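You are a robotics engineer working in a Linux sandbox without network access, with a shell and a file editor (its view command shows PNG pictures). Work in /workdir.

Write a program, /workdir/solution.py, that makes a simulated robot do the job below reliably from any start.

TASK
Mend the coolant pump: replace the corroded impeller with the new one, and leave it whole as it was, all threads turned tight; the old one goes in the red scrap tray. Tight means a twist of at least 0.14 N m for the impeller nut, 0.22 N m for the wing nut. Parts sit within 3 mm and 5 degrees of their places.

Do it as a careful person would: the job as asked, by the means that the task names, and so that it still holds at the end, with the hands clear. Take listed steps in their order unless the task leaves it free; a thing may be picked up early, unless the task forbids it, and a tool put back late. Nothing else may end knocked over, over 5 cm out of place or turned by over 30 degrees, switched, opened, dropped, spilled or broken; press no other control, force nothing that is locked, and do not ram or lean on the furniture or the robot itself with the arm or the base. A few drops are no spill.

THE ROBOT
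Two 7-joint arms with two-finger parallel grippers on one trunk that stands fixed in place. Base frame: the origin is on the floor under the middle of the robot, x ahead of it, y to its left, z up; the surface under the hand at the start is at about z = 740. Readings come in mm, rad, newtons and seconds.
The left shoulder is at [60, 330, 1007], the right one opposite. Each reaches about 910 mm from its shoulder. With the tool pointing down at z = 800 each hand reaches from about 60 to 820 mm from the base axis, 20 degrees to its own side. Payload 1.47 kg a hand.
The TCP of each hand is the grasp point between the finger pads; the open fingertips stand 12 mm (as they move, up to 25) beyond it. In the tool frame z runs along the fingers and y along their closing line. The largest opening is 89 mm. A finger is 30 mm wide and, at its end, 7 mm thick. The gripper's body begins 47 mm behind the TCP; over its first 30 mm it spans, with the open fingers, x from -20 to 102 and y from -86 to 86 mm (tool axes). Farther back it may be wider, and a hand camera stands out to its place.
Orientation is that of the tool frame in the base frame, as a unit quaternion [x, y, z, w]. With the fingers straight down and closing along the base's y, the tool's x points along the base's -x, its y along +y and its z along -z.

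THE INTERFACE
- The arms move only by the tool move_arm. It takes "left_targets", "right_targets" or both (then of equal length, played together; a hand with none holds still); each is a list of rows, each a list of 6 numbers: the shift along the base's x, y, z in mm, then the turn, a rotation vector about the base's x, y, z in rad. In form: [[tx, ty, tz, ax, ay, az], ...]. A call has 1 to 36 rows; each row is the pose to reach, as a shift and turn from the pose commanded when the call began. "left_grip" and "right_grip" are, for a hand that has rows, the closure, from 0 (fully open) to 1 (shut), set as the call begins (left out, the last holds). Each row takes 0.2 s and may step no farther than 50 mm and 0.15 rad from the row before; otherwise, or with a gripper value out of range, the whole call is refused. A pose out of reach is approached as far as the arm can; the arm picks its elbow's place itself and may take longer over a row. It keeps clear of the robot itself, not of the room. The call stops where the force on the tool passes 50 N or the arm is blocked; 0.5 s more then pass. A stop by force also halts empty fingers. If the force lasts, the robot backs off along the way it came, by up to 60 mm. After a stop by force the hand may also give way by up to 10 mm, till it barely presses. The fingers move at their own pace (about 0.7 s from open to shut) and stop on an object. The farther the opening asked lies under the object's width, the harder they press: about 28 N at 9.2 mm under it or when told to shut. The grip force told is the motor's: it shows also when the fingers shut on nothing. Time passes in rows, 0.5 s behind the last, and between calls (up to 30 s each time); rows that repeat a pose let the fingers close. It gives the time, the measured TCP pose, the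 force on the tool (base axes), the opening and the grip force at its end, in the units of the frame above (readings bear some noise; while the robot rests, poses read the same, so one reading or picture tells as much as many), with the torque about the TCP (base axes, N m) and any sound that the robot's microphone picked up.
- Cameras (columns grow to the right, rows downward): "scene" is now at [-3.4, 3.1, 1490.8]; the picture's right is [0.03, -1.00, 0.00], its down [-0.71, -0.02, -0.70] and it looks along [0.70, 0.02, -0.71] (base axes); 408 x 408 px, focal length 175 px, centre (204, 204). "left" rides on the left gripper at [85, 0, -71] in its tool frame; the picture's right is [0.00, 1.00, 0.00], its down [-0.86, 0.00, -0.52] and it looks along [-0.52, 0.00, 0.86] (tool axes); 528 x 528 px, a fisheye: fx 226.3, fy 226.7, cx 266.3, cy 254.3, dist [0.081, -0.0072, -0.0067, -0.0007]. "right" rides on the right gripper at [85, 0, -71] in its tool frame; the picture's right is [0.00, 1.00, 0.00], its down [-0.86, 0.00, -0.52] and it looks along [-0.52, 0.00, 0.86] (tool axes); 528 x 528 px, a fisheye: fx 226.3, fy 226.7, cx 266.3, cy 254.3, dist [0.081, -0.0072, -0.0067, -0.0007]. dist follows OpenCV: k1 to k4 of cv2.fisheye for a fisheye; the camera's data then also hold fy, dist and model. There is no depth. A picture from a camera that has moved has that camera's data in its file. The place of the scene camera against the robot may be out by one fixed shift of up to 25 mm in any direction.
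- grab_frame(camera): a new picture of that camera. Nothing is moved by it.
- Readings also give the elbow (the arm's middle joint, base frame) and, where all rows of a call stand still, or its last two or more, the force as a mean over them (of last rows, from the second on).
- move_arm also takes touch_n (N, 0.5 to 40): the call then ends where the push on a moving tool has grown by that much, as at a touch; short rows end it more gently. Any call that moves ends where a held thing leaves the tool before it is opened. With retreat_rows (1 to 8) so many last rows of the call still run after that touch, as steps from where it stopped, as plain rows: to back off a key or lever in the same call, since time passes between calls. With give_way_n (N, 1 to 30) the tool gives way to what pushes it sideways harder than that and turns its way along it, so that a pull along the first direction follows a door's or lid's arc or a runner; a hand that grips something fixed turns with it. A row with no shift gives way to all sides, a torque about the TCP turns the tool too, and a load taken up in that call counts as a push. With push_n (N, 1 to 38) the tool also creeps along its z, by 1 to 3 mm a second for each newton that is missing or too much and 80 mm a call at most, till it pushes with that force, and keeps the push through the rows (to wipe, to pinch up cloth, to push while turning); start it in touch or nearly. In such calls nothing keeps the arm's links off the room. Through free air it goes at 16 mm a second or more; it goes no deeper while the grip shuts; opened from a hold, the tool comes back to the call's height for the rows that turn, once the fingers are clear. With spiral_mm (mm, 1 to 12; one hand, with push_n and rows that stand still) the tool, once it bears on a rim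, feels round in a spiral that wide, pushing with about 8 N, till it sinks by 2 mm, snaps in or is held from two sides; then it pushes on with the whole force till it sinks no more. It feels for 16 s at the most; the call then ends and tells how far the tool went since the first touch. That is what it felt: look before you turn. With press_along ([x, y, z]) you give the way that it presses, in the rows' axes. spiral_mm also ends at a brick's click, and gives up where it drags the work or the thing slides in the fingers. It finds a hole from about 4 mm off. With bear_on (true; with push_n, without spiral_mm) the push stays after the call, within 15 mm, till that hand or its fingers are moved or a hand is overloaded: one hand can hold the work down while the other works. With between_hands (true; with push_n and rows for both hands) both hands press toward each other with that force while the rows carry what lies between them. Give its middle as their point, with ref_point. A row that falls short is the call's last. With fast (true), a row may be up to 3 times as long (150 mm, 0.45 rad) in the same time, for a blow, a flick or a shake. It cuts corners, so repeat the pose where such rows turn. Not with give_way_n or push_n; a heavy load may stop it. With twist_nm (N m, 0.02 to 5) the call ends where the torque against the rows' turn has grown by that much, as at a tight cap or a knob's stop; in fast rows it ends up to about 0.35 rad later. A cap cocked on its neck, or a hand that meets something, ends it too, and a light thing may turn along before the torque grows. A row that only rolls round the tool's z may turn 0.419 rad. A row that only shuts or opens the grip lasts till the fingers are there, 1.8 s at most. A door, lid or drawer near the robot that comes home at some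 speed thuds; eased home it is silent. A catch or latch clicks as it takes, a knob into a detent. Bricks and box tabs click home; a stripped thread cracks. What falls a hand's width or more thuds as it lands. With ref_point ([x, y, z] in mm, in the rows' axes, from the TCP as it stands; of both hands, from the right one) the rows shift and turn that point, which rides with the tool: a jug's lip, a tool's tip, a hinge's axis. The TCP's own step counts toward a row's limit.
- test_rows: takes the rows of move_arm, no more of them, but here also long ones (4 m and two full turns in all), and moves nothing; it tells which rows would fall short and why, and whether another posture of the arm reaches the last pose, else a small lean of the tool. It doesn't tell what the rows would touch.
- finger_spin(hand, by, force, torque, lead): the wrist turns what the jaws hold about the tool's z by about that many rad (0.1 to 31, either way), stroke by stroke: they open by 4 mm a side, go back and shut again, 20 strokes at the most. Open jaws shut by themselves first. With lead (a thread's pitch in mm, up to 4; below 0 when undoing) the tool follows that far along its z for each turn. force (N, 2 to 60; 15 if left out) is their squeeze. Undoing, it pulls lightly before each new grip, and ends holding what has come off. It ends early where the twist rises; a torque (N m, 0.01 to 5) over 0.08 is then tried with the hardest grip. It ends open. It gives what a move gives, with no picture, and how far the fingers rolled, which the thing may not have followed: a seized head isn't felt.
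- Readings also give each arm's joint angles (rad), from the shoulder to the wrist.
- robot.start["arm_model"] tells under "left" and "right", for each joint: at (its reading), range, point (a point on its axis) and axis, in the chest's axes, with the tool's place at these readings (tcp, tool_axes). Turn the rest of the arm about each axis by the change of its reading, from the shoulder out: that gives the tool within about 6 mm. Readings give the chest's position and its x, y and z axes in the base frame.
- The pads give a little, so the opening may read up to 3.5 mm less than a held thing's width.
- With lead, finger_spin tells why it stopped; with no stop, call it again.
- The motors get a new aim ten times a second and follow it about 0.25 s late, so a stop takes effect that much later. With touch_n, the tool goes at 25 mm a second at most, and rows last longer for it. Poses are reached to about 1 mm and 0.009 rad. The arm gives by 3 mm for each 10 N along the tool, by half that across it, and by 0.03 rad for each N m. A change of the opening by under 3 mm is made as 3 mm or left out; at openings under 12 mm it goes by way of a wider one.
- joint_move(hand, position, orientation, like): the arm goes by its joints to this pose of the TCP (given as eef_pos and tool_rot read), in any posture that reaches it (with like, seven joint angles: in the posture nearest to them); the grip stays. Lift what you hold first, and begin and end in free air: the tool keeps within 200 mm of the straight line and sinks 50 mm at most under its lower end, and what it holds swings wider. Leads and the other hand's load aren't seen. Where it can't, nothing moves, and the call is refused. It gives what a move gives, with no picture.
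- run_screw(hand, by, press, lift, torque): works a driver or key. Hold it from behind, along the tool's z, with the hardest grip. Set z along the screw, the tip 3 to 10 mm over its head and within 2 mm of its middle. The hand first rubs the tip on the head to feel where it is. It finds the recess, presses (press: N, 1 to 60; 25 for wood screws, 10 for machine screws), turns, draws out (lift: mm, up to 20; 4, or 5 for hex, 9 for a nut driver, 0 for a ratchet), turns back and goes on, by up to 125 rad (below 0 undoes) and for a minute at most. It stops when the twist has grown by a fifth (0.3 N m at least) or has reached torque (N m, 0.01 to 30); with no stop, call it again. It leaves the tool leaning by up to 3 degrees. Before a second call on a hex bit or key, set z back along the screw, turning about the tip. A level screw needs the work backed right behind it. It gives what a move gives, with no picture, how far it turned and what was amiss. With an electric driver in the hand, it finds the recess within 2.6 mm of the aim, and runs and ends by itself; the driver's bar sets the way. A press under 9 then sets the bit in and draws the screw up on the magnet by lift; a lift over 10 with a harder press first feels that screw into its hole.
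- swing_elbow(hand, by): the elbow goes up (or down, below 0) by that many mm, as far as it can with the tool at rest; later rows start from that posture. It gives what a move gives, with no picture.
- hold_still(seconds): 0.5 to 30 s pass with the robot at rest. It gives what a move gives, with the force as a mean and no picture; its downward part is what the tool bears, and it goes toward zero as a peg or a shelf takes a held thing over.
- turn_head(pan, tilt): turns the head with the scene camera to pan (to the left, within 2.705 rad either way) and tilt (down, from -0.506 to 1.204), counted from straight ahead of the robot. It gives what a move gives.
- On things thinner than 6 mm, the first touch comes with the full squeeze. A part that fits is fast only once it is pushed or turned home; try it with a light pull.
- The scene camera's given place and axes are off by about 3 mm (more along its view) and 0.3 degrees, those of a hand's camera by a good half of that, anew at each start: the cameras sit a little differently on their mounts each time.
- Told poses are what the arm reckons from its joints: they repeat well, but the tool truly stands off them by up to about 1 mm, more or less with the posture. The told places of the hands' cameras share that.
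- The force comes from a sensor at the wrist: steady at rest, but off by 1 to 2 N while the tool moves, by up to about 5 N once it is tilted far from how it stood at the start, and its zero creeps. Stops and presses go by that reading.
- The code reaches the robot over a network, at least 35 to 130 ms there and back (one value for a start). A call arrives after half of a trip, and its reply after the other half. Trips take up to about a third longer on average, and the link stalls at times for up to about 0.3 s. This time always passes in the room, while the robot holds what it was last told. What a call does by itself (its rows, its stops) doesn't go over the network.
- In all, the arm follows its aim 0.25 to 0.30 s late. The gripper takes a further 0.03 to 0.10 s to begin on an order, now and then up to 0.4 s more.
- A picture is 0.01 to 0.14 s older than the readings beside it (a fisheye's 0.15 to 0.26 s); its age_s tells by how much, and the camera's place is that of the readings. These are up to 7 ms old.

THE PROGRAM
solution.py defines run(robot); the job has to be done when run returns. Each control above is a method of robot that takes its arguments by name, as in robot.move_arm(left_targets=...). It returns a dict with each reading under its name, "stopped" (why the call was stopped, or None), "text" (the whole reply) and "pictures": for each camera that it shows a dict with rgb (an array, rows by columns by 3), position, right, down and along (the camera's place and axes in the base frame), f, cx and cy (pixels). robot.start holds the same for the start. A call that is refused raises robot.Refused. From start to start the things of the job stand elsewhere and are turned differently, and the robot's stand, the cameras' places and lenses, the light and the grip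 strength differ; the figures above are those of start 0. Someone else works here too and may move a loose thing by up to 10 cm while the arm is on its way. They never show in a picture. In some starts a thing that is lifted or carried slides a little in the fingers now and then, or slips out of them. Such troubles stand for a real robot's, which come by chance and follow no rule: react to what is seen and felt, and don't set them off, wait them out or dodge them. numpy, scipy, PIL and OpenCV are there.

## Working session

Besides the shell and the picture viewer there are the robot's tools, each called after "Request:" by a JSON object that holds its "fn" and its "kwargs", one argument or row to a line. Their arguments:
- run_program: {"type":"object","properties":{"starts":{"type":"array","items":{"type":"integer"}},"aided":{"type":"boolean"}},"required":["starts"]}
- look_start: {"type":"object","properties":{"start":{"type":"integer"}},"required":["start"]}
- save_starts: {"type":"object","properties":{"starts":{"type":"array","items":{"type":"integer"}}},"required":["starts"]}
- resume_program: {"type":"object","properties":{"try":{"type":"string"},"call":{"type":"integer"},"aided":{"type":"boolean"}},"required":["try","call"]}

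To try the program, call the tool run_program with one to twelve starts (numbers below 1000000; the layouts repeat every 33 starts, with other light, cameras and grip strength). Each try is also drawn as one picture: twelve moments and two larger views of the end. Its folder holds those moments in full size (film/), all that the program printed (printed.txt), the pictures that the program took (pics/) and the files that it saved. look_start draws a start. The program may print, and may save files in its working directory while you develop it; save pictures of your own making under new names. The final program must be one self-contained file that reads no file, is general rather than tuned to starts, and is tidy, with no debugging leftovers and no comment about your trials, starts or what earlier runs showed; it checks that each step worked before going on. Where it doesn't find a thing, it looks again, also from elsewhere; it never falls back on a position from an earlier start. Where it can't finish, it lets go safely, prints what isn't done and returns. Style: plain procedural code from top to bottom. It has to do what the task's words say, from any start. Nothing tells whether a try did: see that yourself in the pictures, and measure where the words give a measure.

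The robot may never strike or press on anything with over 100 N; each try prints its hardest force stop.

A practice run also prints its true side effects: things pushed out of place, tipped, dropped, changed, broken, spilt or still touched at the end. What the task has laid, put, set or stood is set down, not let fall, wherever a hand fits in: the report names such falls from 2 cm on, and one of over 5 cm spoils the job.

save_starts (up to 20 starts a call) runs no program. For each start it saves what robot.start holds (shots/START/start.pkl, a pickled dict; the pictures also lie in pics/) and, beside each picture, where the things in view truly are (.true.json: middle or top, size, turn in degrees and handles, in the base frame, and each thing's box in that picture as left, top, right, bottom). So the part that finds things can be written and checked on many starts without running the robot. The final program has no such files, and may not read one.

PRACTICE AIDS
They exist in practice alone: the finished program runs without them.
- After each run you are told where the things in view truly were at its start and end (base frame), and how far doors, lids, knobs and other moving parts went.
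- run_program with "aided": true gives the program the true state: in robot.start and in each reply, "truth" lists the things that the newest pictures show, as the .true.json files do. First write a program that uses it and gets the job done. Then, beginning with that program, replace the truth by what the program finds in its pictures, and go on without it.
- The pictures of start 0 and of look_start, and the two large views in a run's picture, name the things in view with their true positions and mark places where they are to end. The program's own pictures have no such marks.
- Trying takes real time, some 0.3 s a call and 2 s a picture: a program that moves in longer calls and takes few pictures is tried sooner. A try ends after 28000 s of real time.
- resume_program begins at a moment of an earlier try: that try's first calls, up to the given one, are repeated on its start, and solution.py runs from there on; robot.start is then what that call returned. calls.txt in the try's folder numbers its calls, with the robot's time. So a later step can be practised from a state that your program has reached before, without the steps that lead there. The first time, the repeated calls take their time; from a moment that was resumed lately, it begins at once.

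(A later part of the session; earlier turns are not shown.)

View /workdir/tmp/m.png

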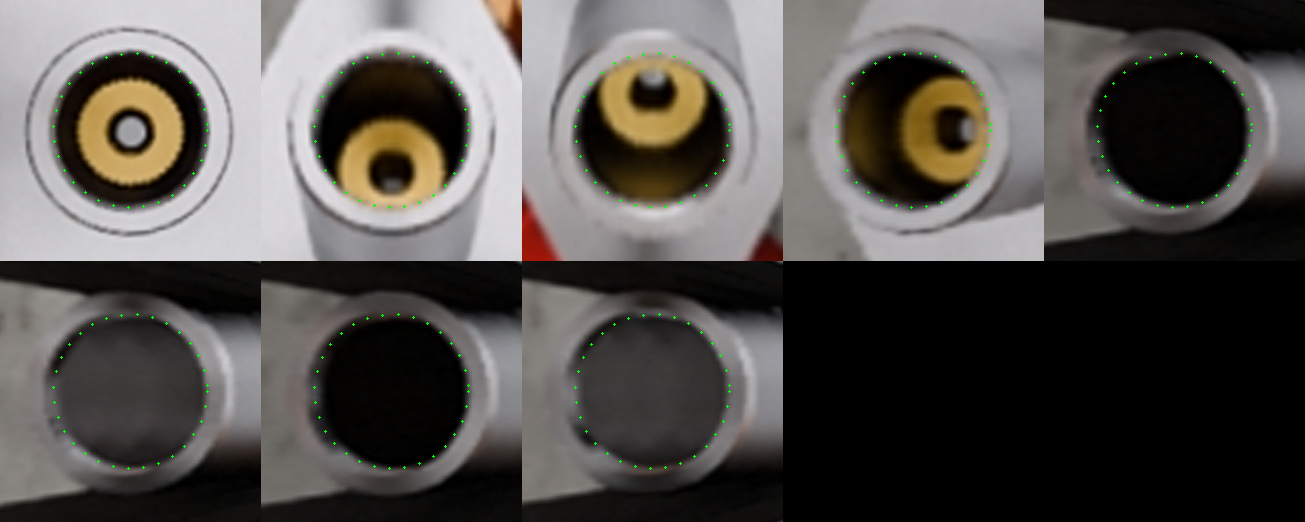

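```bash
cd /workdir && wc -l sol.py dev/debug.py && sed -n 1,420p sol.py
```

```text
 1077 sol.py
   86 dev/debug.py
 1163 total
"""Mend the coolant pump: take it apart, swap the impeller and build it up again.

Lengths are in mm, angles in rad, places in the base frame. A pose of a hand is
[x, y, z, yaw, tilt]: at yaw 0 its camera is on the robot's side, and a tilt raises the camera.
"""
from types import SimpleNamespace as Record

import cv2
import numpy as np
from scipy.optimize import least_squares
from scipy.spatial.transform import Rotation

PI = np.pi
TABLE = 740.0                   # height of the bench
FLANGE = 819.0                  # height of the pump's gasket
CARRY = 900.0                   # TCP height at which a held part clears the pump
HOVER = 45.0                    # height over a grip from which the hand looks and feels its way down
STUD = 60.0                     # from the pump's axis to each stud
PITCH = 1.25                    # of all three threads
FINGERTIP = 25.0                # how far the fingertips stand beyond the TCP
FULL_GAP = 88.9
CAMERA_OUT = 85.0               # from the TCP to the hand's camera, across the tool
STRETCH = 638.0                 # longest comfortable way from shoulder to wrist
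ROLL_RANGE = (0.35, 5.1)        # yaw that the wrist allows, counted towards the arm's own side
TILTS = (0.0, 0.17, 0.26, 0.35, 0.44)
HUES = {'red': (-0.2, 0.13, 0.45, 0.35),      # lowest and highest hue, least saturation and red
        'brown': (0.16, 0.36, 0.35, 0.1),
        'orange': (0.36, 0.57, 0.38, 0.3),
        'brass': (0.55, 0.85, 0.24, 0.25)}

job = Record()


class Unfinished(Exception):
    """The job cannot be taken further."""


class Dropped(Exception):
    """The held part has left the fingers."""


# ---------------------------------------------------------------- geometry

def unit(angle):
    return np.array([np.cos(angle), np.sin(angle)])


def turned(vector, angle):
    return vector[0] * unit(angle) + vector[1] * unit(angle + PI / 2)


def wrapped(angle, period=2 * PI):
    return (angle + period / 2) % period - period / 2


def distance(a, b):
    return np.linalg.norm(np.subtract(a, b), axis=-1)


def orientation(yaw, tilt):
    return Rotation.from_euler('ZY', [yaw, tilt]) * Rotation.from_quat([0, 1, 0, 0])


def circle(radius, height, sign, at=0.0):
    """Edge points (x, y, height, direction of growing brightness); sign 1 is a dark hole."""
    c, s = unit(np.arange(32) * PI / 16)
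    return np.c_[at + radius * c, radius * s, np.full(32, height), sign * c, sign * s]


def cover_outline():
    """Edge points along the four straight sides of the cover's plate."""
    points = []
    for flip in ((1, 1), (1, -1), (-1, 1), (-1, -1)):
        normal = unit(np.arccos(28 / STUD)) * flip
        side = np.linspace(41 * normal, 13 * normal + [STUD * flip[0], 0], 10)[:-1]
        points += [[*point, 7, *-normal] for point in side]
    return np.array(points)


COVER_OUTLINE = cover_outline()
COVER_HOLES = np.vstack([circle(4.5, 7, 1, at) for at in (-STUD, STUD)])


def make_part(name, **features):
    """A part's record.

    width: of what the fingers grip; gap: their opening to clear it; grip: TCP height over its foot;
    seat: height of its foot on the pump; entry: TCP height at which it meets its stud or shaft;
    posts: (place along its axis, radius, height) of its bulk; room: free radius it needs on the bench;
    blob: tone, edges and blur by which it is found from afar; bore: tone and edges of its hole.
    """
    return Record(name=name, xy=None, yaw=0.0, foot=TABLE, home=None, **features)


def make_parts():
    wing = dict(width=16, gap=50, grip=27, seat=826, entry=861, posts=[(0, 18, 20)], room=45,
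                blob=('pale', circle(4.2, 11, 1), 0), bore=('pale', circle(4.2, 11, 1)), snug=0.12, tight=0.36)
    impeller = dict(width=19, gap=36, grip=39, seat=805, entry=877, posts=[(0, 29, 13), (0, 10, 25)], room=55,
                    bore=('bright', circle(4.2, 25, 1)))
    job.wings = [make_part(f'{which} wing nut', **wing) for which in ('first', 'second')]
    job.old = make_part('corroded impeller', blob=('brown', circle(27, 6, -1), 5), **impeller)
    job.new = make_part('new impeller', blob=('orange', circle(27, 6, -1), 5), **impeller)
    job.nut = make_part('impeller nut', width=20, gap=36, grip=28, seat=830, entry=866, posts=[(0, 10, 14)], room=40,
                        blob=('brass', circle(10, 9, -1), 3), bore=('bright', circle(4.2, 14, 1)), snug=0.08, tight=0.15)
    job.cover = make_part('cover', width=36, gap=56, grip=38, seat=FLANGE, entry=875, room=90,
                          posts=[(0, 18, 36), (0, 41, 7), (-30, 27, 7), (30, 27, 7), (-STUD, 13, 7), (STUD, 13, 7)],
                          blob=('pale', circle(13, 36, 1), 0), bore=('pale', circle(13, 36, 1)))
    job.parts = [*job.wings, job.cover, job.nut, job.old, job.new]


# ---------------------------------------------------------------- readings and motion

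def reading(arm, name):
    return np.array(job.reply[f'{arm.name}_{name}'], float)


def place(arm):
    return reading(arm, 'eef_pos') - arm.bias


def attitude(arm):
    return Rotation.from_quat(reading(arm, 'tool_rot'))


def heading(arm, near):
    """The measured yaw, on the turn nearest to the given one."""
    across = attitude(arm).apply([0, 1, 0])
    return near + wrapped(np.arctan2(-across[0], across[1]) - near)


def push(arm):
    """Upward force on the tool since the fingers last closed; below 0 when it pulls."""
    return reading(arm, 'ft_force')[2] - arm.idle_force


def twist(arm):
    """Torque against a tightening turn since the fingers last closed."""
    return reading(arm, 'moment')[2] - arm.idle_torque


def send(arm, rows, gap=None, **stops):
    """Play rows; tells whether a touch or a twist ended them."""
    order = {f'{arm.name}_targets': np.asarray(rows, float).tolist(), **stops}
    if gap is not None:
        order[f'{arm.name}_grip'] = 1 - gap / FULL_GAP
    job.reply = job.robot.move_arm(**order)
    return job.reply['stopped']


def move(arm, xy=None, z=None, yaw=None, tilt=None, gap=None, step=40.0, turn=0.41, rest=0, **stops):
    """Set the fingers, then go straight to a pose. Tells whether a touch or twist asked for ended it."""
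    start, goal = arm.pose, arm.pose.copy()
    for where, value in ((slice(2), xy), (2, z), (3, yaw), (4, tilt)):
        if value is not None:
            goal[where] = value
    span = goal - start
    if start[4] or goal[4]:
        turn = min(turn, 0.14)
    count = int(np.ceil(max(np.linalg.norm(span[:3]) / step, np.hypot(*span[3:]) / turn)))
    count = min(count, 33)
    shares = [0] * (gap is not None or not count) + [k / count for k in range(1, count + 1)] + [1] * rest
    back = orientation(*start[3:]).inv()
    rows = [[*span[:3] * k, *(orientation(*start[3:] + span[3:] * k) * back).as_rotvec()] for k in shares]
    why = send(arm, rows, gap, **stops)
    arm.pose = goal
    if not why:
        return False
    felt = 'asked' in why
    if felt and 'touch_n' in stops:
        arm.pose[:3] = start[:3] + span[:3] * ((place(arm) - start[:3]) @ span[:3]) / (span[:3] @ span[:3])
    else:
        arm.pose[:3] = place(arm)
    if span[3]:
        arm.pose[3] = heading(arm, start[3] + span[3] / 2)
    if 'left the tool' in why:
        raise Dropped
    if not felt:
        raise Unfinished(f'the {arm.name} hand was stopped: {why}')
    return True


def settle(arm, within=1.0, tries=1):
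    """In free air, take out what the hand stands off the pose that it is meant to have."""
    for _ in range(tries):
        shift = arm.pose[:3] - place(arm)
        lean = (orientation(*arm.pose[3:]) * attitude(arm).inv()).as_rotvec()
        if max(np.linalg.norm(shift[:2]), abs(shift[2]) / 1.5) < within and np.linalg.norm(lean) < 0.008:
            return
        count = int(max(np.linalg.norm(shift) / 30, np.linalg.norm(lean) / 0.1)) + 1
        rows = np.linspace(0, np.r_[shift, lean], count + 1)[1:]
        send(arm, [*rows, rows[-1]])


def close(arm):
    """Shut the fingers; tells the width that they stop at."""
    arm.idle_force, arm.idle_torque = reading(arm, 'ft_force')[2], reading(arm, 'moment')[2]
    move(arm, gap=0)
    return reading(arm, 'finger_gap')


def holds(arm, part):
    return abs(reading(arm, 'finger_gap') - part.width) < 3.5


def rise(arm):
    if arm.pose[2] < CARRY - 1:
        move(arm, z=CARRY)


def travel(arm, xy, z, yaw, tilt=0.0, gap=None):
    """Go over the top of everything to a pose, turning at the end that is nearer to the robot."""
    if job.active not in (None, arm):
        withdraw(job.active)
    job.active = arm
    if distance(xy, arm.pose[:2]) > 8 or np.abs(arm.pose[3:] - [yaw, tilt]).max() > 0.15:
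        rise(arm)
        level = max(z, CARRY)
        if xy[0] > arm.pose[0]:
            if np.abs(arm.pose[3:] - [yaw, tilt]).max() > 0.01:
                move(arm, yaw=yaw, tilt=tilt, gap=gap)
                gap = None
            move(arm, xy, level, gap=gap)
        else:
            move(arm, xy, level, gap=gap)
            if np.abs(arm.pose[3:] - [yaw, tilt]).max() > 0.01:
                move(arm, yaw=yaw, tilt=tilt)
        gap = None
    move(arm, xy, z, yaw, tilt, gap, rest=1)
    settle(arm)


def withdraw(arm):
    rise(arm)
    move(arm, arm.rest[:2], arm.rest[2])
    if arm.pose[4]:
        move(arm, tilt=0.0)
    job.active = None


def make_arm(name, side):
    """Bring an arm to its resting place, with the wrist in the middle of its range."""
    arm = Record(name=name, side=side, shoulder=np.array([60, 330 * side, 1007.0]), bias=np.zeros(3),
                 lens=None, held=None, rest=np.array([330, 380 * side, 1030.0]), idle_force=0.0, idle_torque=0.0)
    try:
        job.reply = job.robot.joint_move(hand=name, position=arm.rest.tolist(),
                                         orientation=orientation(PI, 0).as_quat().tolist(),
                                         like=[0.2, -0.6, -0.3, 2.3, -0.2, 1.5, 0.0])
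    except job.robot.Refused:
        pass
    arm.pose = np.r_[place(arm), heading(arm, side * (PI + reading(arm, 'joint angles')[6])), 0.0]
    move(arm, arm.rest[:2], arm.rest[2], side * PI, gap=FULL_GAP)
    return arm


# ---------------------------------------------------------------- pictures

def look(arm):
    """A picture of the hand's camera, with its place corrected and the bench's grey scaled to 1."""
    view = Record(**job.robot.grab_frame(camera=arm.name)['pictures'][arm.name], tones={})
    view.position = view.position - arm.bias
    if arm.lens is not None:
        view.position += attitude(arm).apply(arm.lens)
    rgb = cv2.GaussianBlur(np.asarray(view.rgb, 'f4'), (0, 0), 0.6)
    pixels = rgb[60:270:3, 100:430:3].reshape(-1, 3)
    grey = pixels[(np.ptp(pixels, axis=1) < 0.25 * pixels.max(1)) & (pixels.max(1) > 40)]
    view.rgb = rgb / np.median(grey if len(grey) > 200 else pixels + 1, axis=0)
    return view


def tone(view, name):
    """The picture as one channel: its darkest, its brightest, or a mask of one colour."""
    if name not in view.tones:
        if name in HUES:
            r, g, b = cv2.split(cv2.GaussianBlur(view.rgb, (0, 0), 0.9))
            low, high, saturation, red = HUES[name]
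            hue = (g - b) / (np.abs(r - b) + 0.02)
            mask = (low < hue) & (hue < high) & (r - b > saturation * (r + 0.05)) & (r > red)
            view.tones[name] = cv2.GaussianBlur(mask.astype('f4'), (0, 0), 1.2)
        else:
            view.tones[name] = view.rgb.min(2) if name == 'pale' else view.rgb.max(2)
    return view.tones[name]


def project(view, points):
    offset = points - view.position
    x, y, z = (offset @ np.asarray(axis) for axis in (view.right, view.down, view.along))
    r = np.hypot(x, y) + 1e-9
    angle = np.arctan2(r, z)
    scale = angle * np.polyval([*view.dist[::-1], 1], angle * angle) / r
    return (view.cx + view.f * scale * x).astype('f4'), (view.cy + view.fy * scale * y).astype('f4')


def sample(view, name, points):
    return cv2.remap(tone(view, name), *project(view, points), cv2.INTER_LINEAR)


def at_height(xy, z):
    return np.concatenate([xy, np.broadcast_to(z, xy.shape[:-1])[..., None]], axis=-1)


def contrast(view, name, edges, poses, z, blur):
    """How well each pose (x, y, yaw) of a set of edges fits the picture, from -1 to 1."""
    scores = []
    for some in np.array_split(poses, len(poses) // 4000 + 1):
        c, s = unit(some[:, 2:])
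        sides = []
        for shift in (blur, -blur):
            x, y = (edges[:, :2] + shift * edges[:, 3:]).T
            xy = some[:, None, :2] + np.dstack([c * x - s * y, s * x + c * y])
            sides.append(sample(view, name, at_height(xy, z + edges[:, 2])))
        if name in HUES:
            scores.append((sides[0] - sides[1]).mean(1))
        else:
            scores.append(((sides[0] - sides[1]) / (sides[0] + sides[1] + 0.08)).mean(1))
    return np.concatenate(scores)


def match(view, name, edges, pose, z, reach, swing=0.0, blur=0.0, allowed=None):
    """The best pose of a set of edges within reach and swing of a guess, and its score."""
    size = np.abs(edges[:, :2]).max()
    pixel = distance([*pose[:2], z + edges[:, 2].max()], view.position) / view.f
    blur = step = max(blur, 1.2 * pixel, 1.0)
    while step > 0.15:
        n, m = int(np.ceil(reach / step)), int(np.ceil(swing * size / step))
        poses = pose + np.mgrid[-n:n + 1, -n:n + 1, -m:m + 1].reshape(3, -1).T * [step, step, step / size]
        if allowed:
            poses = poses[allowed(poses[:, :2])]
            if not len(poses):
                return pose, -1.0
        scores = contrast(view, name, edges, poses, z, blur)
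        pose = poses[scores.argmax()]
        reach, swing, step = min(reach, step), min(swing, step / size), step / 3
    return pose, scores.max()


def refine(view, name, edges, pose, z):
    """Fit a pose to the steepest slopes across a set of edges, to a fraction of a pixel."""
    pose, across = np.array(pose), np.linspace(-1.8, 1.8, 37)
    size = np.abs(edges[:, :2]).max()
    lever = (edges[:, 0] * edges[:, 4] - edges[:, 1] * edges[:, 3]) / size
    for _ in range(3):
        points, normals = (np.array([turned(v, pose[2]) for v in edges[:, k:k + 2]]) for k in (0, 3))
        lines = pose[:2] + points[:, None] + normals[:, None] * across[:, None]
        slope = np.gradient(sample(view, name, at_height(lines, z + edges[:, 2:3])), axis=1)
        peak = slope.max(1)
        weight = np.clip(slope - peak[:, None] / 2, 0, None) + 1e-9
        found = weight @ across / weight.sum(1)
        sharp = peak > max(0.35 * np.median(peak), 0)
        model = np.c_[normals, lever, np.ones(len(edges))][sharp]
        fit = least_squares(lambda x: np.r_[model @ x - found[sharp], x * [0.02, 0.02, 0.02, 0.3]],
                            np.zeros(4), loss='cauchy', f_scale=0.2)
        pose += fit.x[:3] / [1, 1, size]
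    return pose


def measure(view, part, xy, foot, reach, yaw=0.0):
    """The pose (x, y, yaw) of an upright part's bore near a guess, or None."""
    pose, score = match(view, *part.bore, np.r_[xy, yaw], foot, reach)
    if score < 0.22:
        return None
    return refine(view, *part.bore, pose, foot)


def cover_yaw(view, pose, foot, swing, edges):
    """The direction of the cover's long axis, nearest to the guess in pose; None if it does not show."""
    found, _ = match(view, 'pale', edges, pose, foot, 0, swing)
    found, score = match(view, 'pale', edges, found, foot, 2, 0.03)
    if score < 0.1:
        return None
    return pose[2] + wrapped(refine(view, 'pale', edges, found, foot)[2] - pose[2], PI)


def in_plain_view(view, points):
    """Which points the hand's own fingers and the picture's rim leave in view."""
    u, v = project(view, points)
    return (v < 272) & (np.hypot(u - view.cx, v - view.cy) < 240)


def behind_pump(view, points, margin):
    """Which points are hidden by the pump's flange or outlet."""
    hidden = np.zeros(points.shape[:-1], bool)
    for x, y, radius, top in pump_posts():
        if top > FLANGE - 5:
            share = (FLANGE - 3 - view.position[2]) / (points[..., 2:] - view.position[2])
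            hidden |= distance(view.position[:2] + share * (points - view.position)[..., :2], [x, y]) < radius + margin
    return hidden


def spot(view, part, ruled_out=()):
    """Look for a part anywhere on the bench in a picture and note its place; tells whether it shows."""
    name, edges, blur = part.blob
    taken = [(xy, 20) for xy in ruled_out]
    if name == 'pale':
        taken += [(other.xy + at * unit(other.yaw), radius + 4) for other in job.parts
                  if other is not part and other.xy is not None for at, radius, _ in other.posts]

    def allowed(xy):
        points = at_height(xy, part.foot + edges[0, 2])
        good = in_plain_view(view, points) & (xy[:, 0] < job.back) & (np.abs(xy[:, 1]) < 560)
        if job.pump is not None:
            good &= ~behind_pump(view, points, 3)
        for centre, radius in taken:
            good &= distance(xy, centre) > radius
        return good

    reach = min(1.1 * (view.position[2] - part.foot), 420)
    for _ in range(8):
        pose, score = match(view, name, edges, np.r_[view.position[:2], 0], part.foot, reach, 0, blur, allowed)
        if score < (0.2 if part is job.cover else 0.3):
            break
        yaw = part.yaw
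        if part is job.cover:
            yaw = cover_yaw(view, np.r_[pose[:2], yaw], part.foot, PI / 2, COVER_OUTLINE)
        if yaw is not None:
            part.xy, part.yaw = pose[:2], yaw
            return True
        taken.append((pose[:2], 12))
    return False
```

```bash
cd /workdir && sed -n 420,1000p sol.py
```

```text
def spot_tray(view):
    """Look for the red tray and note its outline; tells whether most of it shows."""
    grid = view.position[:2] + 2.0 * np.dstack(np.meshgrid(*[np.arange(-230, 231)] * 2))
    points = at_height(grid, TABLE + 15)
    red = (sample(view, 'red', points) > 0.5) & ~behind_pump(view, points, 5) & (grid[..., 0] < job.back + 80)
    red = cv2.morphologyEx(red.astype('u1'), cv2.MORPH_OPEN, np.ones((3, 3)))
    _, labels, stats, _ = cv2.connectedComponentsWithStats(cv2.dilate(red, np.ones((7, 7))))
    if len(stats) < 2:
        return False
    patch = (labels == 1 + stats[1:, cv2.CC_STAT_AREA].argmax()) & (red > 0)
    outline = cv2.convexHull(grid[patch].astype('f4'))
    if not 9000 < cv2.contourArea(outline) < 22000:
        return False
    job.tray = Record(outline=outline, xy=np.array(cv2.minAreaRect(outline)[0]))
    return True


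def depth_in_tray(xy):
    return cv2.pointPolygonTest(job.tray.outline, (float(xy[0]), float(xy[1])), True)


def lookouts(near=None):
    """Pictures of the bench from ever other places, beginning over a point of interest."""
    stations = [] if near is None else [(near + d, 950) for d in ((0, 0), (0, 130), (0, -130), (-130, 0))]
    stations += [((600, 0), 1080)] + [((x, y), 950) for x in (660, 440) for y in (-280, 0, 280)]
    for (x, y), z in stations:
        xy = np.array([min(x, job.back - 50) - CAMERA_OUT, y], float)
        arm = min(job.arms, key=lambda a: distance(xy, a.shoulder[:2]) - 120 * (a is job.active))
        while stretch(arm, xy, z, PI, 0) > STRETCH:
            xy += 0.03 * (arm.shoulder[:2] - xy)
        xy[0] = max(xy[0], 250)
        travel(arm, xy, z, arm.side * PI)
        yield look(arm)


def search(part, ruled_out=()):
    if not any(spot(view, part, ruled_out) for view in lookouts(part.xy)):
        raise Unfinished(f'the {part.name} is nowhere to be seen')


def search_tray():
    if not any(spot_tray(view) for view in lookouts(job.tray and job.tray.xy)):
        raise Unfinished('the scrap tray is nowhere to be seen')


# ---------------------------------------------------------------- reach and clearance

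def stretch(arm, xy, z, yaw, tilt):
    """The way from shoulder to wrist at a pose."""
    axis = orientation(yaw, tilt).apply([0, 0, 1])
    out = np.r_[xy, z] - 247 * axis - arm.shoulder
    along = out @ axis
    return np.hypot(along, np.linalg.norm(out - along * axis) - 76)


def pump_posts():
    """The pump's fixed bulk as upright cylinders (x, y, radius, top)."""
    if job.pump is None:
        return []
    posts = [(0, 0, 41, FLANGE), (0, 0, 5, 839)]
    for s in (-1, 1):
        posts += [(30 * s, 0, 27, FLANGE), (STUD * s, 0, 13, FLANGE), (STUD * s, 0, 5, 839),
                  (15 * s, -38, 17, 805), (46 * s, 46, 14, 754), (46 * s, -46, 14, 754)]
    posts += [(19, out, 13, 822) for out in (45, 60, 75)]
    return [(*job.pump.xy + turned(post, job.pump.yaw), *post[2:]) for post in posts]


def obstacles(but):
    posts = pump_posts()
    for part in job.parts:
        if part is not but and part.xy is not None:
            posts += [(*part.xy + at * unit(part.yaw), radius, part.foot + top) for at, radius, top in part.posts]
    corners = cv2.boxPoints(cv2.minAreaRect(job.tray.outline))
    for a, b in zip(corners, np.roll(corners, 1, axis=0)):
        posts += [(*point, 3, TABLE + 25) for point in np.linspace(a, b, 10)]
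    return np.array(posts)


def hand_points(gap):
    """Points on the fingers and on the gripper's body, in the tool frame; the camera's are the last."""
    points = [(x, s * (gap / 2 + out), z) for x in (-15, 0, 15) for s in (-1, 1)
              for out, z in ((0, FINGERTIP), (8, FINGERTIP), (17, 0), (30, -20), (42, -35))]
    points += [(x, y, -47) for x in np.linspace(-20, 102, 9) for y in np.linspace(-86, 86, 13)]
    points += [(x, y, -77) for x in (-45, 0) for y in (-45, 0, 45)]
    points += [(102, y, -47) for y in (-20, 20)]
    return np.array(points, float)


def stance(arm, part, xy, foot, tilts=(0.0,), yaws=None):
    """The best (cost, yaw, tilt) for having a part in the fingers at a place, or None if there is none."""
    if yaws is None:
        yaws = arm.side * np.arange(*ROLL_RANGE, 0.13)
    z, posts, hand, choices = foot + part.grip, obstacles(part), hand_points(part.gap), []
    for tilt in tilts:
        for yaw in yaws:
            length = max(stretch(arm, xy, height, yaw, tilt) for height in (z, CARRY))
            if length > STRETCH or not ROLL_RANGE[0] <= arm.side * yaw <= ROLL_RANGE[1]:
                continue
            points = np.r_[xy, z] + orientation(yaw, tilt).apply(hand)
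            clear = np.maximum(distance(points[:, None, :2], posts[:, :2]) - posts[:, 2],
                               2 * (points[:, 2:] - posts[:, 3])).min()
            if clear > 4:
                beyond = max(points[-2:, 0].max() - max(job.back - 20, xy[0] + 40), 0)
                cost = 3 * max(20 - clear, 0) + beyond + 120 * tilt + 0.5 * max(length - STRETCH + 15, 0)
                choices.append((cost + 2 * abs(yaw - arm.pose[3]), yaw, tilt))
    return min(choices, default=None)


def free_spot(arm, part, taker, refused):
    """A clear place in front of the pump where this arm can put a part and the taker can fetch it."""
    others = [(p.xy, p.room) for p in job.parts if p is not part and p.xy is not None and p.foot < TABLE + 10]
    others += [(job.tray.xy, 100), (job.pump.xy, 125)] + [(xy, 20) for xy in refused]
    spots = job.pump.xy + np.mgrid[-260:-59:20, -360:361:20].reshape(2, -1).T
    for centre, room in others:
        spots = spots[distance(spots, centre) > room + part.room]
    yaws = arm.side * PI + np.linspace(-0.6, 0.6, 5) if part is job.cover else None
    for xy in spots[np.argsort(distance(spots, job.pump.xy + [-120, 60 * taker.side]))]:
        choice = stance(arm, part, xy, TABLE, arm.pose[4:], yaws)
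        if choice and choice[0] < 15 + 120 * arm.pose[4] and stretch(taker, xy, CARRY, 0, 0) < STRETCH - 40:
            return xy, choice[1]
    raise Unfinished(f'there is no room to put down the {part.name}')


# ---------------------------------------------------------------- handling parts on the bench

def take(arm, part):
    arm.held, part.xy = part, None
    part.grip_yaw = part.yaw - arm.pose[3]


def let_go(arm, foot):
    part, arm.held = arm.held, None
    part.xy, part.yaw, part.foot = arm.pose[:2].copy(), arm.pose[3] + part.grip_yaw, foot
    move(arm, gap=part.gap)


def lose(arm):
    """After a slip: free the fingers and note that the part lies somewhere under the hand."""
    if arm.held:
        print(f'The {arm.held.name} slipped out of the fingers.')
        let_go(arm, TABLE)
    rise(arm)


def set_down(arm, xy, foot, yaw):
    """Lower the held part till it stands and let go; keeps it if it meets nothing at that height."""
    z = foot + arm.held.grip
    travel(arm, xy, z + HOVER, yaw, arm.pose[4])
    if not holds(arm, arm.held):
        raise Dropped
    if move(arm, z=z + 13, step=5, touch_n=4) or not move(arm, z=z - 7, step=2, touch_n=3):
        return False
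    let_go(arm, foot)
    move(arm, z=z + HOVER)
    return True


def park(arm, taker):
    """Put the held part on the bench, within the taker's reach."""
    refused = []
    try:
        for _ in range(5):
            xy, yaw = free_spot(arm, arm.held, taker, refused)
            if set_down(arm, xy, TABLE, yaw):
                return
            refused.append(xy)
    except Dropped:
        return lose(arm)
    raise Unfinished(f'the {arm.held.name} cannot be put down')


def in_hand(arm):
    """Where the held part sits against the TCP: (x, y) along the hand's yaw, and its turn; or None."""
    part, view, tcp, yaw = arm.held, look(arm), place(arm), heading(arm, arm.pose[3])
    foot = tcp[2] - part.grip
    pose = measure(view, part, tcp[:2], foot, 7, yaw + part.grip_yaw)
    if pose is not None and part is job.cover:
        pose[2] = cover_yaw(view, pose, foot, 0.15, COVER_HOLES) or np.nan
    if pose is None or np.isnan(pose[2]):
        return None
    return np.r_[turned(pose[:2] - tcp[:2], -yaw), pose[2] - yaw]


def inspect(view, part):
    """Correct a part's place from close by; tells whether it stands about where it was thought to."""
    name, edges, blur = part.blob
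    xy, reach = part.xy, 14
    if name in HUES:
        pose, score = match(view, name, edges, np.r_[xy, 0], part.foot, 20, 0, blur)
        if score < 0.25:
            return False
        xy, reach = pose[:2], 7
    pose = measure(view, part, xy, part.foot, reach, part.yaw)
    if pose is None:
        return False
    if part is job.cover:
        yaw = cover_yaw(view, pose, part.foot, PI / 2, COVER_HOLES)
        if yaw is None:
            return False
        part.yaw = yaw
    part.xy = pose[:2]
    return True


def grasp(arm, part, yaw, tilt):
    """Grip the part under the hovering hand; backs off empty unless it sits well in the fingers."""
    z = part.foot + part.grip + 13 * np.sin(tilt)
    move(arm, part.xy, yaw=yaw)
    if not move(arm, z=z, step=5, touch_n=4) or place(arm)[2] < z + 3:
        settle(arm)
        width = close(arm)
        if holds(arm, part):
            take(arm, part)
            part.offset = np.zeros(3) if tilt or part is job.old else in_hand(arm)
            if part.offset is not None and np.hypot(*part.offset[:2]) < 2.5:
                return True
            let_go(arm, part.foot)
        elif part in job.wings and width > part.width:
            part.yaw += PI / 2
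    move(arm, z=z + HOVER, gap=part.gap)
    return False


def grip_yaws(arm, part):
    """The yaws in which a part can be gripped: the cover along its length, a wing nut across its wings."""
    turns = np.arange(-6, 7) * PI
    if part is job.cover:
        return part.yaw - PI / 2 + turns
    if part in job.wings:
        return np.add.outer(part.yaw + turns, [0, -0.4, 0.4, -0.8, 0.8]).ravel()
    return None


def fetch(arm, part, tilt=0.0):
    """Get a part from the bench into this hand, by way of a nearer place if it is out of reach."""
    ruled_out = []
    for _ in range(14):
        choice = stance(arm, part, part.xy, part.foot, [tilt], grip_yaws(arm, part))
        options = [(choice, arm)] if choice else [
            (stance(a, part, part.xy, part.foot, TILTS, grip_yaws(a, part)), a) for a in job.arms]
        options = [option for option in options if option[0]]
        if options:
            (_, yaw, lean), hand = min(options, key=lambda option: option[0][0])
            aim, turn = part.xy, part.yaw
            travel(hand, aim, part.foot + part.grip + HOVER, yaw, lean, part.gap)
        if not options or not inspect(look(hand), part):
            ruled_out.append(part.xy)
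            part.foot = TABLE
            search(part, ruled_out[1:])
        elif distance(part.xy, aim) < 7 and abs(part.yaw - turn) < 0.12:
            if grasp(hand, part, yaw + part.yaw - turn, lean):
                if choice:
                    return
                park(hand, arm)
    raise Unfinished(f'the {part.name} cannot be picked up')


# ---------------------------------------------------------------- finding the pump

def survey():
    """Find the pump, the new impeller and the scrap tray."""
    job.cover.foot = FLANGE
    for view in lookouts():
        if spot(view, job.cover):
            job.pump = Record(xy=job.cover.xy, yaw=job.cover.yaw)
            job.back = job.pump.xy[0] + 200
            break
    else:
        raise Unfinished('the pump is nowhere to be seen')
    caps = [job.pump.xy + turned((19, 80), job.pump.yaw + flip) for flip in (0, PI)]
    brass = [sample(view, 'brass', at_height(cap + np.dstack(np.mgrid[-10:11, -10:11]), 812)).sum() for cap in caps]
    job.pump.yaw += PI * (brass[1] > brass[0])
    if not spot_tray(view):
        search_tray()
    if not spot(view, job.new):
        search(job.new)


def calibrate(arm):
    """Look at the cover's boss from all round and touch it, to learn this arm's and its camera's errors."""
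    top, rays, yaws, centre = FLANGE + 36, [], [], job.pump.xy
    for roll, back in ((PI, CAMERA_OUT), (PI / 2, 0), (3 * PI / 2, 0), (PI, 0)):
        yaw = arm.side * roll
        travel(arm, centre + back * unit(yaw), CARRY - 3, yaw, gap=FULL_GAP)
        view = look(arm)
        pose = measure(view, job.cover, centre, FLANGE, 12, job.pump.yaw)
        if pose is None:
            raise Unfinished('the cover does not show from close by')
        if back:
            centre = pose[:2]
        rays.append((view.position, np.r_[pose[:2], top] - view.position, attitude(arm)))
        yaws.append(cover_yaw(view, pose, FLANGE, 0.1, COVER_OUTLINE) or job.pump.yaw)
    if not move(arm, z=top + FINGERTIP - 8, gap=27, step=2, touch_n=3):
        raise Unfinished('the cover is not felt where it was seen')
    level = place(arm)[2] - FINGERTIP - top
    move(arm, z=CARRY)

    def misses(x):
        eyes = [(eye + turn.apply(x[2:]) - [0, 0, level], ray) for eye, ray, turn in rays]
        return np.r_[np.ravel([(eye + ray * (top - eye[2]) / ray[2])[:2] - x[:2] for eye, ray in eyes]), 0.05 * x[2:]]

    fit = least_squares(misses, np.r_[centre, 0, 0, 0])
    if np.abs(fit.fun).max() > 2:
        raise Unfinished('the views of the cover do not agree')
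    if all(a.lens is None for a in job.arms):
        job.pump.xy, job.pump.yaw = fit.x[:2], np.median(yaws)
    arm.lens, arm.bias = fit.x[2:], np.r_[fit.x[:2] - job.pump.xy, level]
    arm.pose[:3] -= arm.bias


def note_homes(main):
    """Give each part of the pump its place, and each nut the arm that is to turn it."""
    for part in job.parts:
        part.home, part.arm = job.pump.xy.copy(), main
    for wing, end in zip(job.wings, (-1, 1)):
        wing.home += end * STUD * unit(job.pump.yaw)
        if stretch(main, wing.home, CARRY, 0, 0) > STRETCH:
            wing.arm = min(job.arms, key=lambda a: distance(wing.home, a.shoulder[:2]))
    job.wings.sort(key=lambda wing: wing.arm is main)
    for part in job.parts:
        if part is not job.new:
            part.xy, part.yaw, part.foot = part.home, job.pump.yaw, part.seat


# ---------------------------------------------------------------- taking the pump apart

def stroke_ends(arm):
    """The lower and upper yaw of a half-turn stroke."""
    return arm.side * PI - PI / 2, arm.side * PI + PI / 2


def reach_for(arm, part, yaw):
    """Feel down round a part on the pump to the height at which it is gripped."""
    z = part.seat + part.grip
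    travel(arm, part.home, CARRY - 8, yaw, gap=part.gap)
    if move(arm, z=z, step=5, touch_n=4):
        move(arm, z=max(place(arm)[2] + 1.5, z))
    return arm.pose[2] - z


def back_off(arm, part):
    """Turn a gripped nut off its thread by half turns; tells how many it took."""
    low, high = stroke_ends(arm)
    z = arm.pose[2]
    for strokes in range(1, 21):
        if not 12 < close(arm) < 40:
            raise Unfinished(f'the {part.name} is not between the fingers')
        before = place(arm)[:2]
        z += PITCH / 2
        move(arm, z=z + 3, yaw=high, rest=1)
        if push(arm) > -3:
            if not move(arm, z=z + 16, step=2, touch_n=4):
                part.yaw = high
                take(arm, part)
                return strokes
            move(arm, z=z)
        elif strokes > 1:
            part.home = part.home + 0.4 * ((before + place(arm)[:2]) / 2 - part.home)
        move(arm, part.home, z, low, gap=part.gap)
    raise Unfinished(f'the {part.name} does not come off')


def remove_nut(part):
    arm = part.arm
    if arm.lens is None:
        calibrate(arm)
    if reach_for(arm, part, stroke_ends(arm)[0]) > 4:
        raise Unfinished(f'something is in the way of the {part.name}')
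    part.strokes = back_off(arm, part)
    park(arm, arm)


def cover_grip_yaw(arm):
    return arm.side * PI + wrapped(job.pump.yaw - PI / 2, PI)


def remove_cover():
    cover, arm = job.cover, job.cover.arm
    for _ in range(3):
        if reach_for(arm, cover, cover_grip_yaw(arm)) > 4 or not close(arm) or not holds(arm, cover):
            raise Unfinished('the cover is not between the fingers')
        take(arm, cover)
        if not move(arm, z=cover.entry + 8, step=3, touch_n=10):
            return park(arm, arm)
        move(arm, z=cover.seat + cover.grip, step=3, touch_n=6)
        let_go(arm, cover.seat)
    raise Unfinished('the cover does not lift off')


def remove_impeller():
    """Wring the corroded impeller up its shaft: turning it to and fro breaks the friction."""
    old, arm = job.old, job.old.arm
    old.home = job.new.home = job.nut.home
    ends = stroke_ends(arm)
    reach_for(arm, old, ends[0])
    close(arm)
    if not holds(arm, old):
        raise Unfinished('the corroded impeller is not between the fingers')
    take(arm, old)
    for stroke in range(1, 25):
        move(arm, z=arm.pose[2] + 5 * (push(arm) > -11), yaw=ends[stroke % 2])
        if arm.pose[2] > old.entry + 4 and push(arm) > -2.5:
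            return
    raise Unfinished('the corroded impeller does not come off')


def tray_place(arm, tilts):
    """The deepest place in the tray at which this arm can set the impeller: (xy, yaw, tilt), or None."""
    spots = job.tray.xy + np.mgrid[-21:22:7, -21:22:7].reshape(2, -1).T
    spots = sorted((xy for xy in spots if depth_in_tray(xy) > 43), key=lambda xy: distance(xy, job.tray.xy))
    for tilt in tilts:
        for xy in spots:
            choice = stance(arm, job.old, xy, TABLE + 4, [tilt])
            if choice:
                return xy, choice[1], tilt
    return None


def tray_carrier():
    """The arm and tilt that suit the tray best."""
    for tilt in TILTS:
        for arm in sorted(job.arms, key=lambda a: distance(job.tray.xy, a.shoulder[:2])):
            if tray_place(arm, [tilt]):
                return arm, tilt
    raise Unfinished('the scrap tray is out of reach')


def lies_in_tray(view):
    if not spot_tray(view):
        return False
    pose, score = match(view, *job.old.blob[:2], np.r_[job.tray.xy, 0], TABLE + 4, 45, 0, job.old.blob[2])
    return score > 0.3 and depth_in_tray(pose) > 24


def scrap():
    """Set the corroded impeller down in the tray, changing hands over the bench where need be."""
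    old, arm = job.old, job.old.arm
    for _ in range(10):
        try:
            if arm.held is None:
                arm, tilt = tray_carrier()
                fetch(arm, old, tilt)
            target = tray_place(arm, arm.pose[4:])
            if target is None:
                park(arm, tray_carrier()[0])
                continue
            xy, yaw, tilt = target
            travel(arm, xy, CARRY, yaw, tilt)
            if not spot_tray(look(arm)):
                park(arm, arm)
                search_tray()
            elif depth_in_tray(xy) > 40 and set_down(arm, xy, TABLE + 4, yaw):
                if any(lies_in_tray(view) for view, _ in zip(lookouts(xy), range(2))):
                    return
        except Dropped:
            lose(arm)
    raise Unfinished('the corroded impeller does not get into the tray')


# ---------------------------------------------------------------- building the pump up

NUDGES = [np.zeros(2)] + [1.6 * unit(k * PI / 3) for k in (0, 3, 1, 4, 2, 5)]


def offer(arm, part, yaw, nudge):
    """Hold a part just over its stud or shaft; tells whether it still sits in the fingers as gripped."""
    travel(arm, part.home, CARRY, yaw)
    if not holds(arm, part):
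        raise Dropped
    offset = in_hand(arm)
    if offset is None or distance(offset[:2], part.offset[:2]) > 1.0:
        return False
    if part is job.cover:
        yaw += wrapped(job.pump.yaw - yaw - offset[2], PI)
    move(arm, part.home + nudge - turned(offset, yaw), yaw=yaw)
    if move(arm, z=part.entry + 6, step=5, touch_n=4):
        return False
    settle(arm, 0.4, 3)
    return True


def fit(part, yaw, seat):
    """Fetch a part and offer it to the pump till seat(arm, part) succeeds, gripping anew if it slides."""
    arm, tries = part.arm, 0
    for _ in range(16):
        try:
            if arm.held is None:
                fetch(arm, part)
            if not offer(arm, part, yaw, NUDGES[tries % len(NUDGES)]):
                park(arm, arm)
            elif seat(arm, part):
                part.xy, part.foot = part.home, part.seat
                return rise(arm)
            else:
                tries += 1
                rise(arm)
        except Dropped:
            lose(arm)
    raise Unfinished(f'the {part.name} does not go on')


def press_on(arm, part):
    """Wring the new impeller down its shaft till it bears on the shoulder."""
    ends, seated = stroke_ends(arm), part.seat + part.grip - 1
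    move(arm, z=part.entry - 4, step=1.5, touch_n=4)
    for stroke in range(20):
        started = place(arm)[2] < part.entry - 5
        if stroke > 3 and not started:
            return False
        sink = 5 if push(arm) < (22 if started else 9) else 0
        move(arm, part.home if started else None, arm.pose[2] - sink, ends[stroke % 2])
        if place(arm)[2] < seated + 1 and push(arm) > 14:
            move(arm, z=place(arm)[2] + 1)
            let_go(arm, part.seat)
            return True
    raise Unfinished('the new impeller sticks on its shaft')


def put_on(arm, part):
    """Lower the cover over its studs till it lies on the gasket."""
    seated = part.seat + part.grip
    if not move(arm, z=seated - 6, step=1.5, touch_n=5) or place(arm)[2] > seated + 2:
        return False
    let_go(arm, part.seat)
    return True


def regrip(arm, part, z):
    move(arm, part.home, z, arm.pose[3] + PI, gap=part.gap)
    if not 12 < close(arm) < 40:
        raise Unfinished(f'the {part.name} is not between the fingers')


def tighten(arm, part):
    """Turn a snug nut on in small steps; tells whether it is tight, or only ran heavy for a moment.

    A wing nut is turned to its torque. The round nut is turned on till the fingers slip round it.
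    """
    torques = []
    for _ in range(45):
        if arm.pose[3] < stroke_ends(arm)[0] - 0.2:
            regrip(arm, part, arm.pose[2])
        move(arm, yaw=arm.pose[3] - 0.06)
        torques.append(twist(arm))
        if part is job.nut:
            if len(torques) >= 10 and np.sort(torques)[-3] > part.tight:
                return True
        elif torques[-1] > part.tight:
            return True
        if len(torques) >= 8 and np.mean(torques[-4:]) < 0.06:
            return False
    raise Unfinished(f'the {part.name} does not take its torque')


def screw_on(arm, part):
    """Start a nut on its thread, test it with a pull, run it down and tighten it."""
    low, seated = stroke_ends(arm)[0], part.seat + part.grip
    if not move(arm, z=part.entry - 5, step=1.5, touch_n=4):
        return False
    z = arm.pose[2]
    move(arm, part.home, z - 1.6, low, turn=0.3)
    move(arm, z=z + 2.5, rest=1)
    if push(arm) > -2.5:
        return False
    move(arm, z=z - 0.6)
    let_go(arm, part.seat)
    done = 1.0
    while done < part.strokes + 4:
        left = max(part.strokes - done - 1, 0)
        if arm.pose[3] < low + 0.3:
            regrip(arm, part, seated + left * PITCH / 2)
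        yaw = arm.pose[3]
        snug = move(arm, z=seated + max(left - 1, 0) * PITCH / 2, yaw=low, turn=0.41 if left > 1 else 0.17,
                    twist_nm=part.snug)
        done += (yaw - arm.pose[3]) / PI
        if snug and tighten(arm, part):
            if done < part.strokes - 2.5:
                raise Unfinished(f'the {part.name} binds before it is home')
            move(arm, gap=part.gap)
            return True
```

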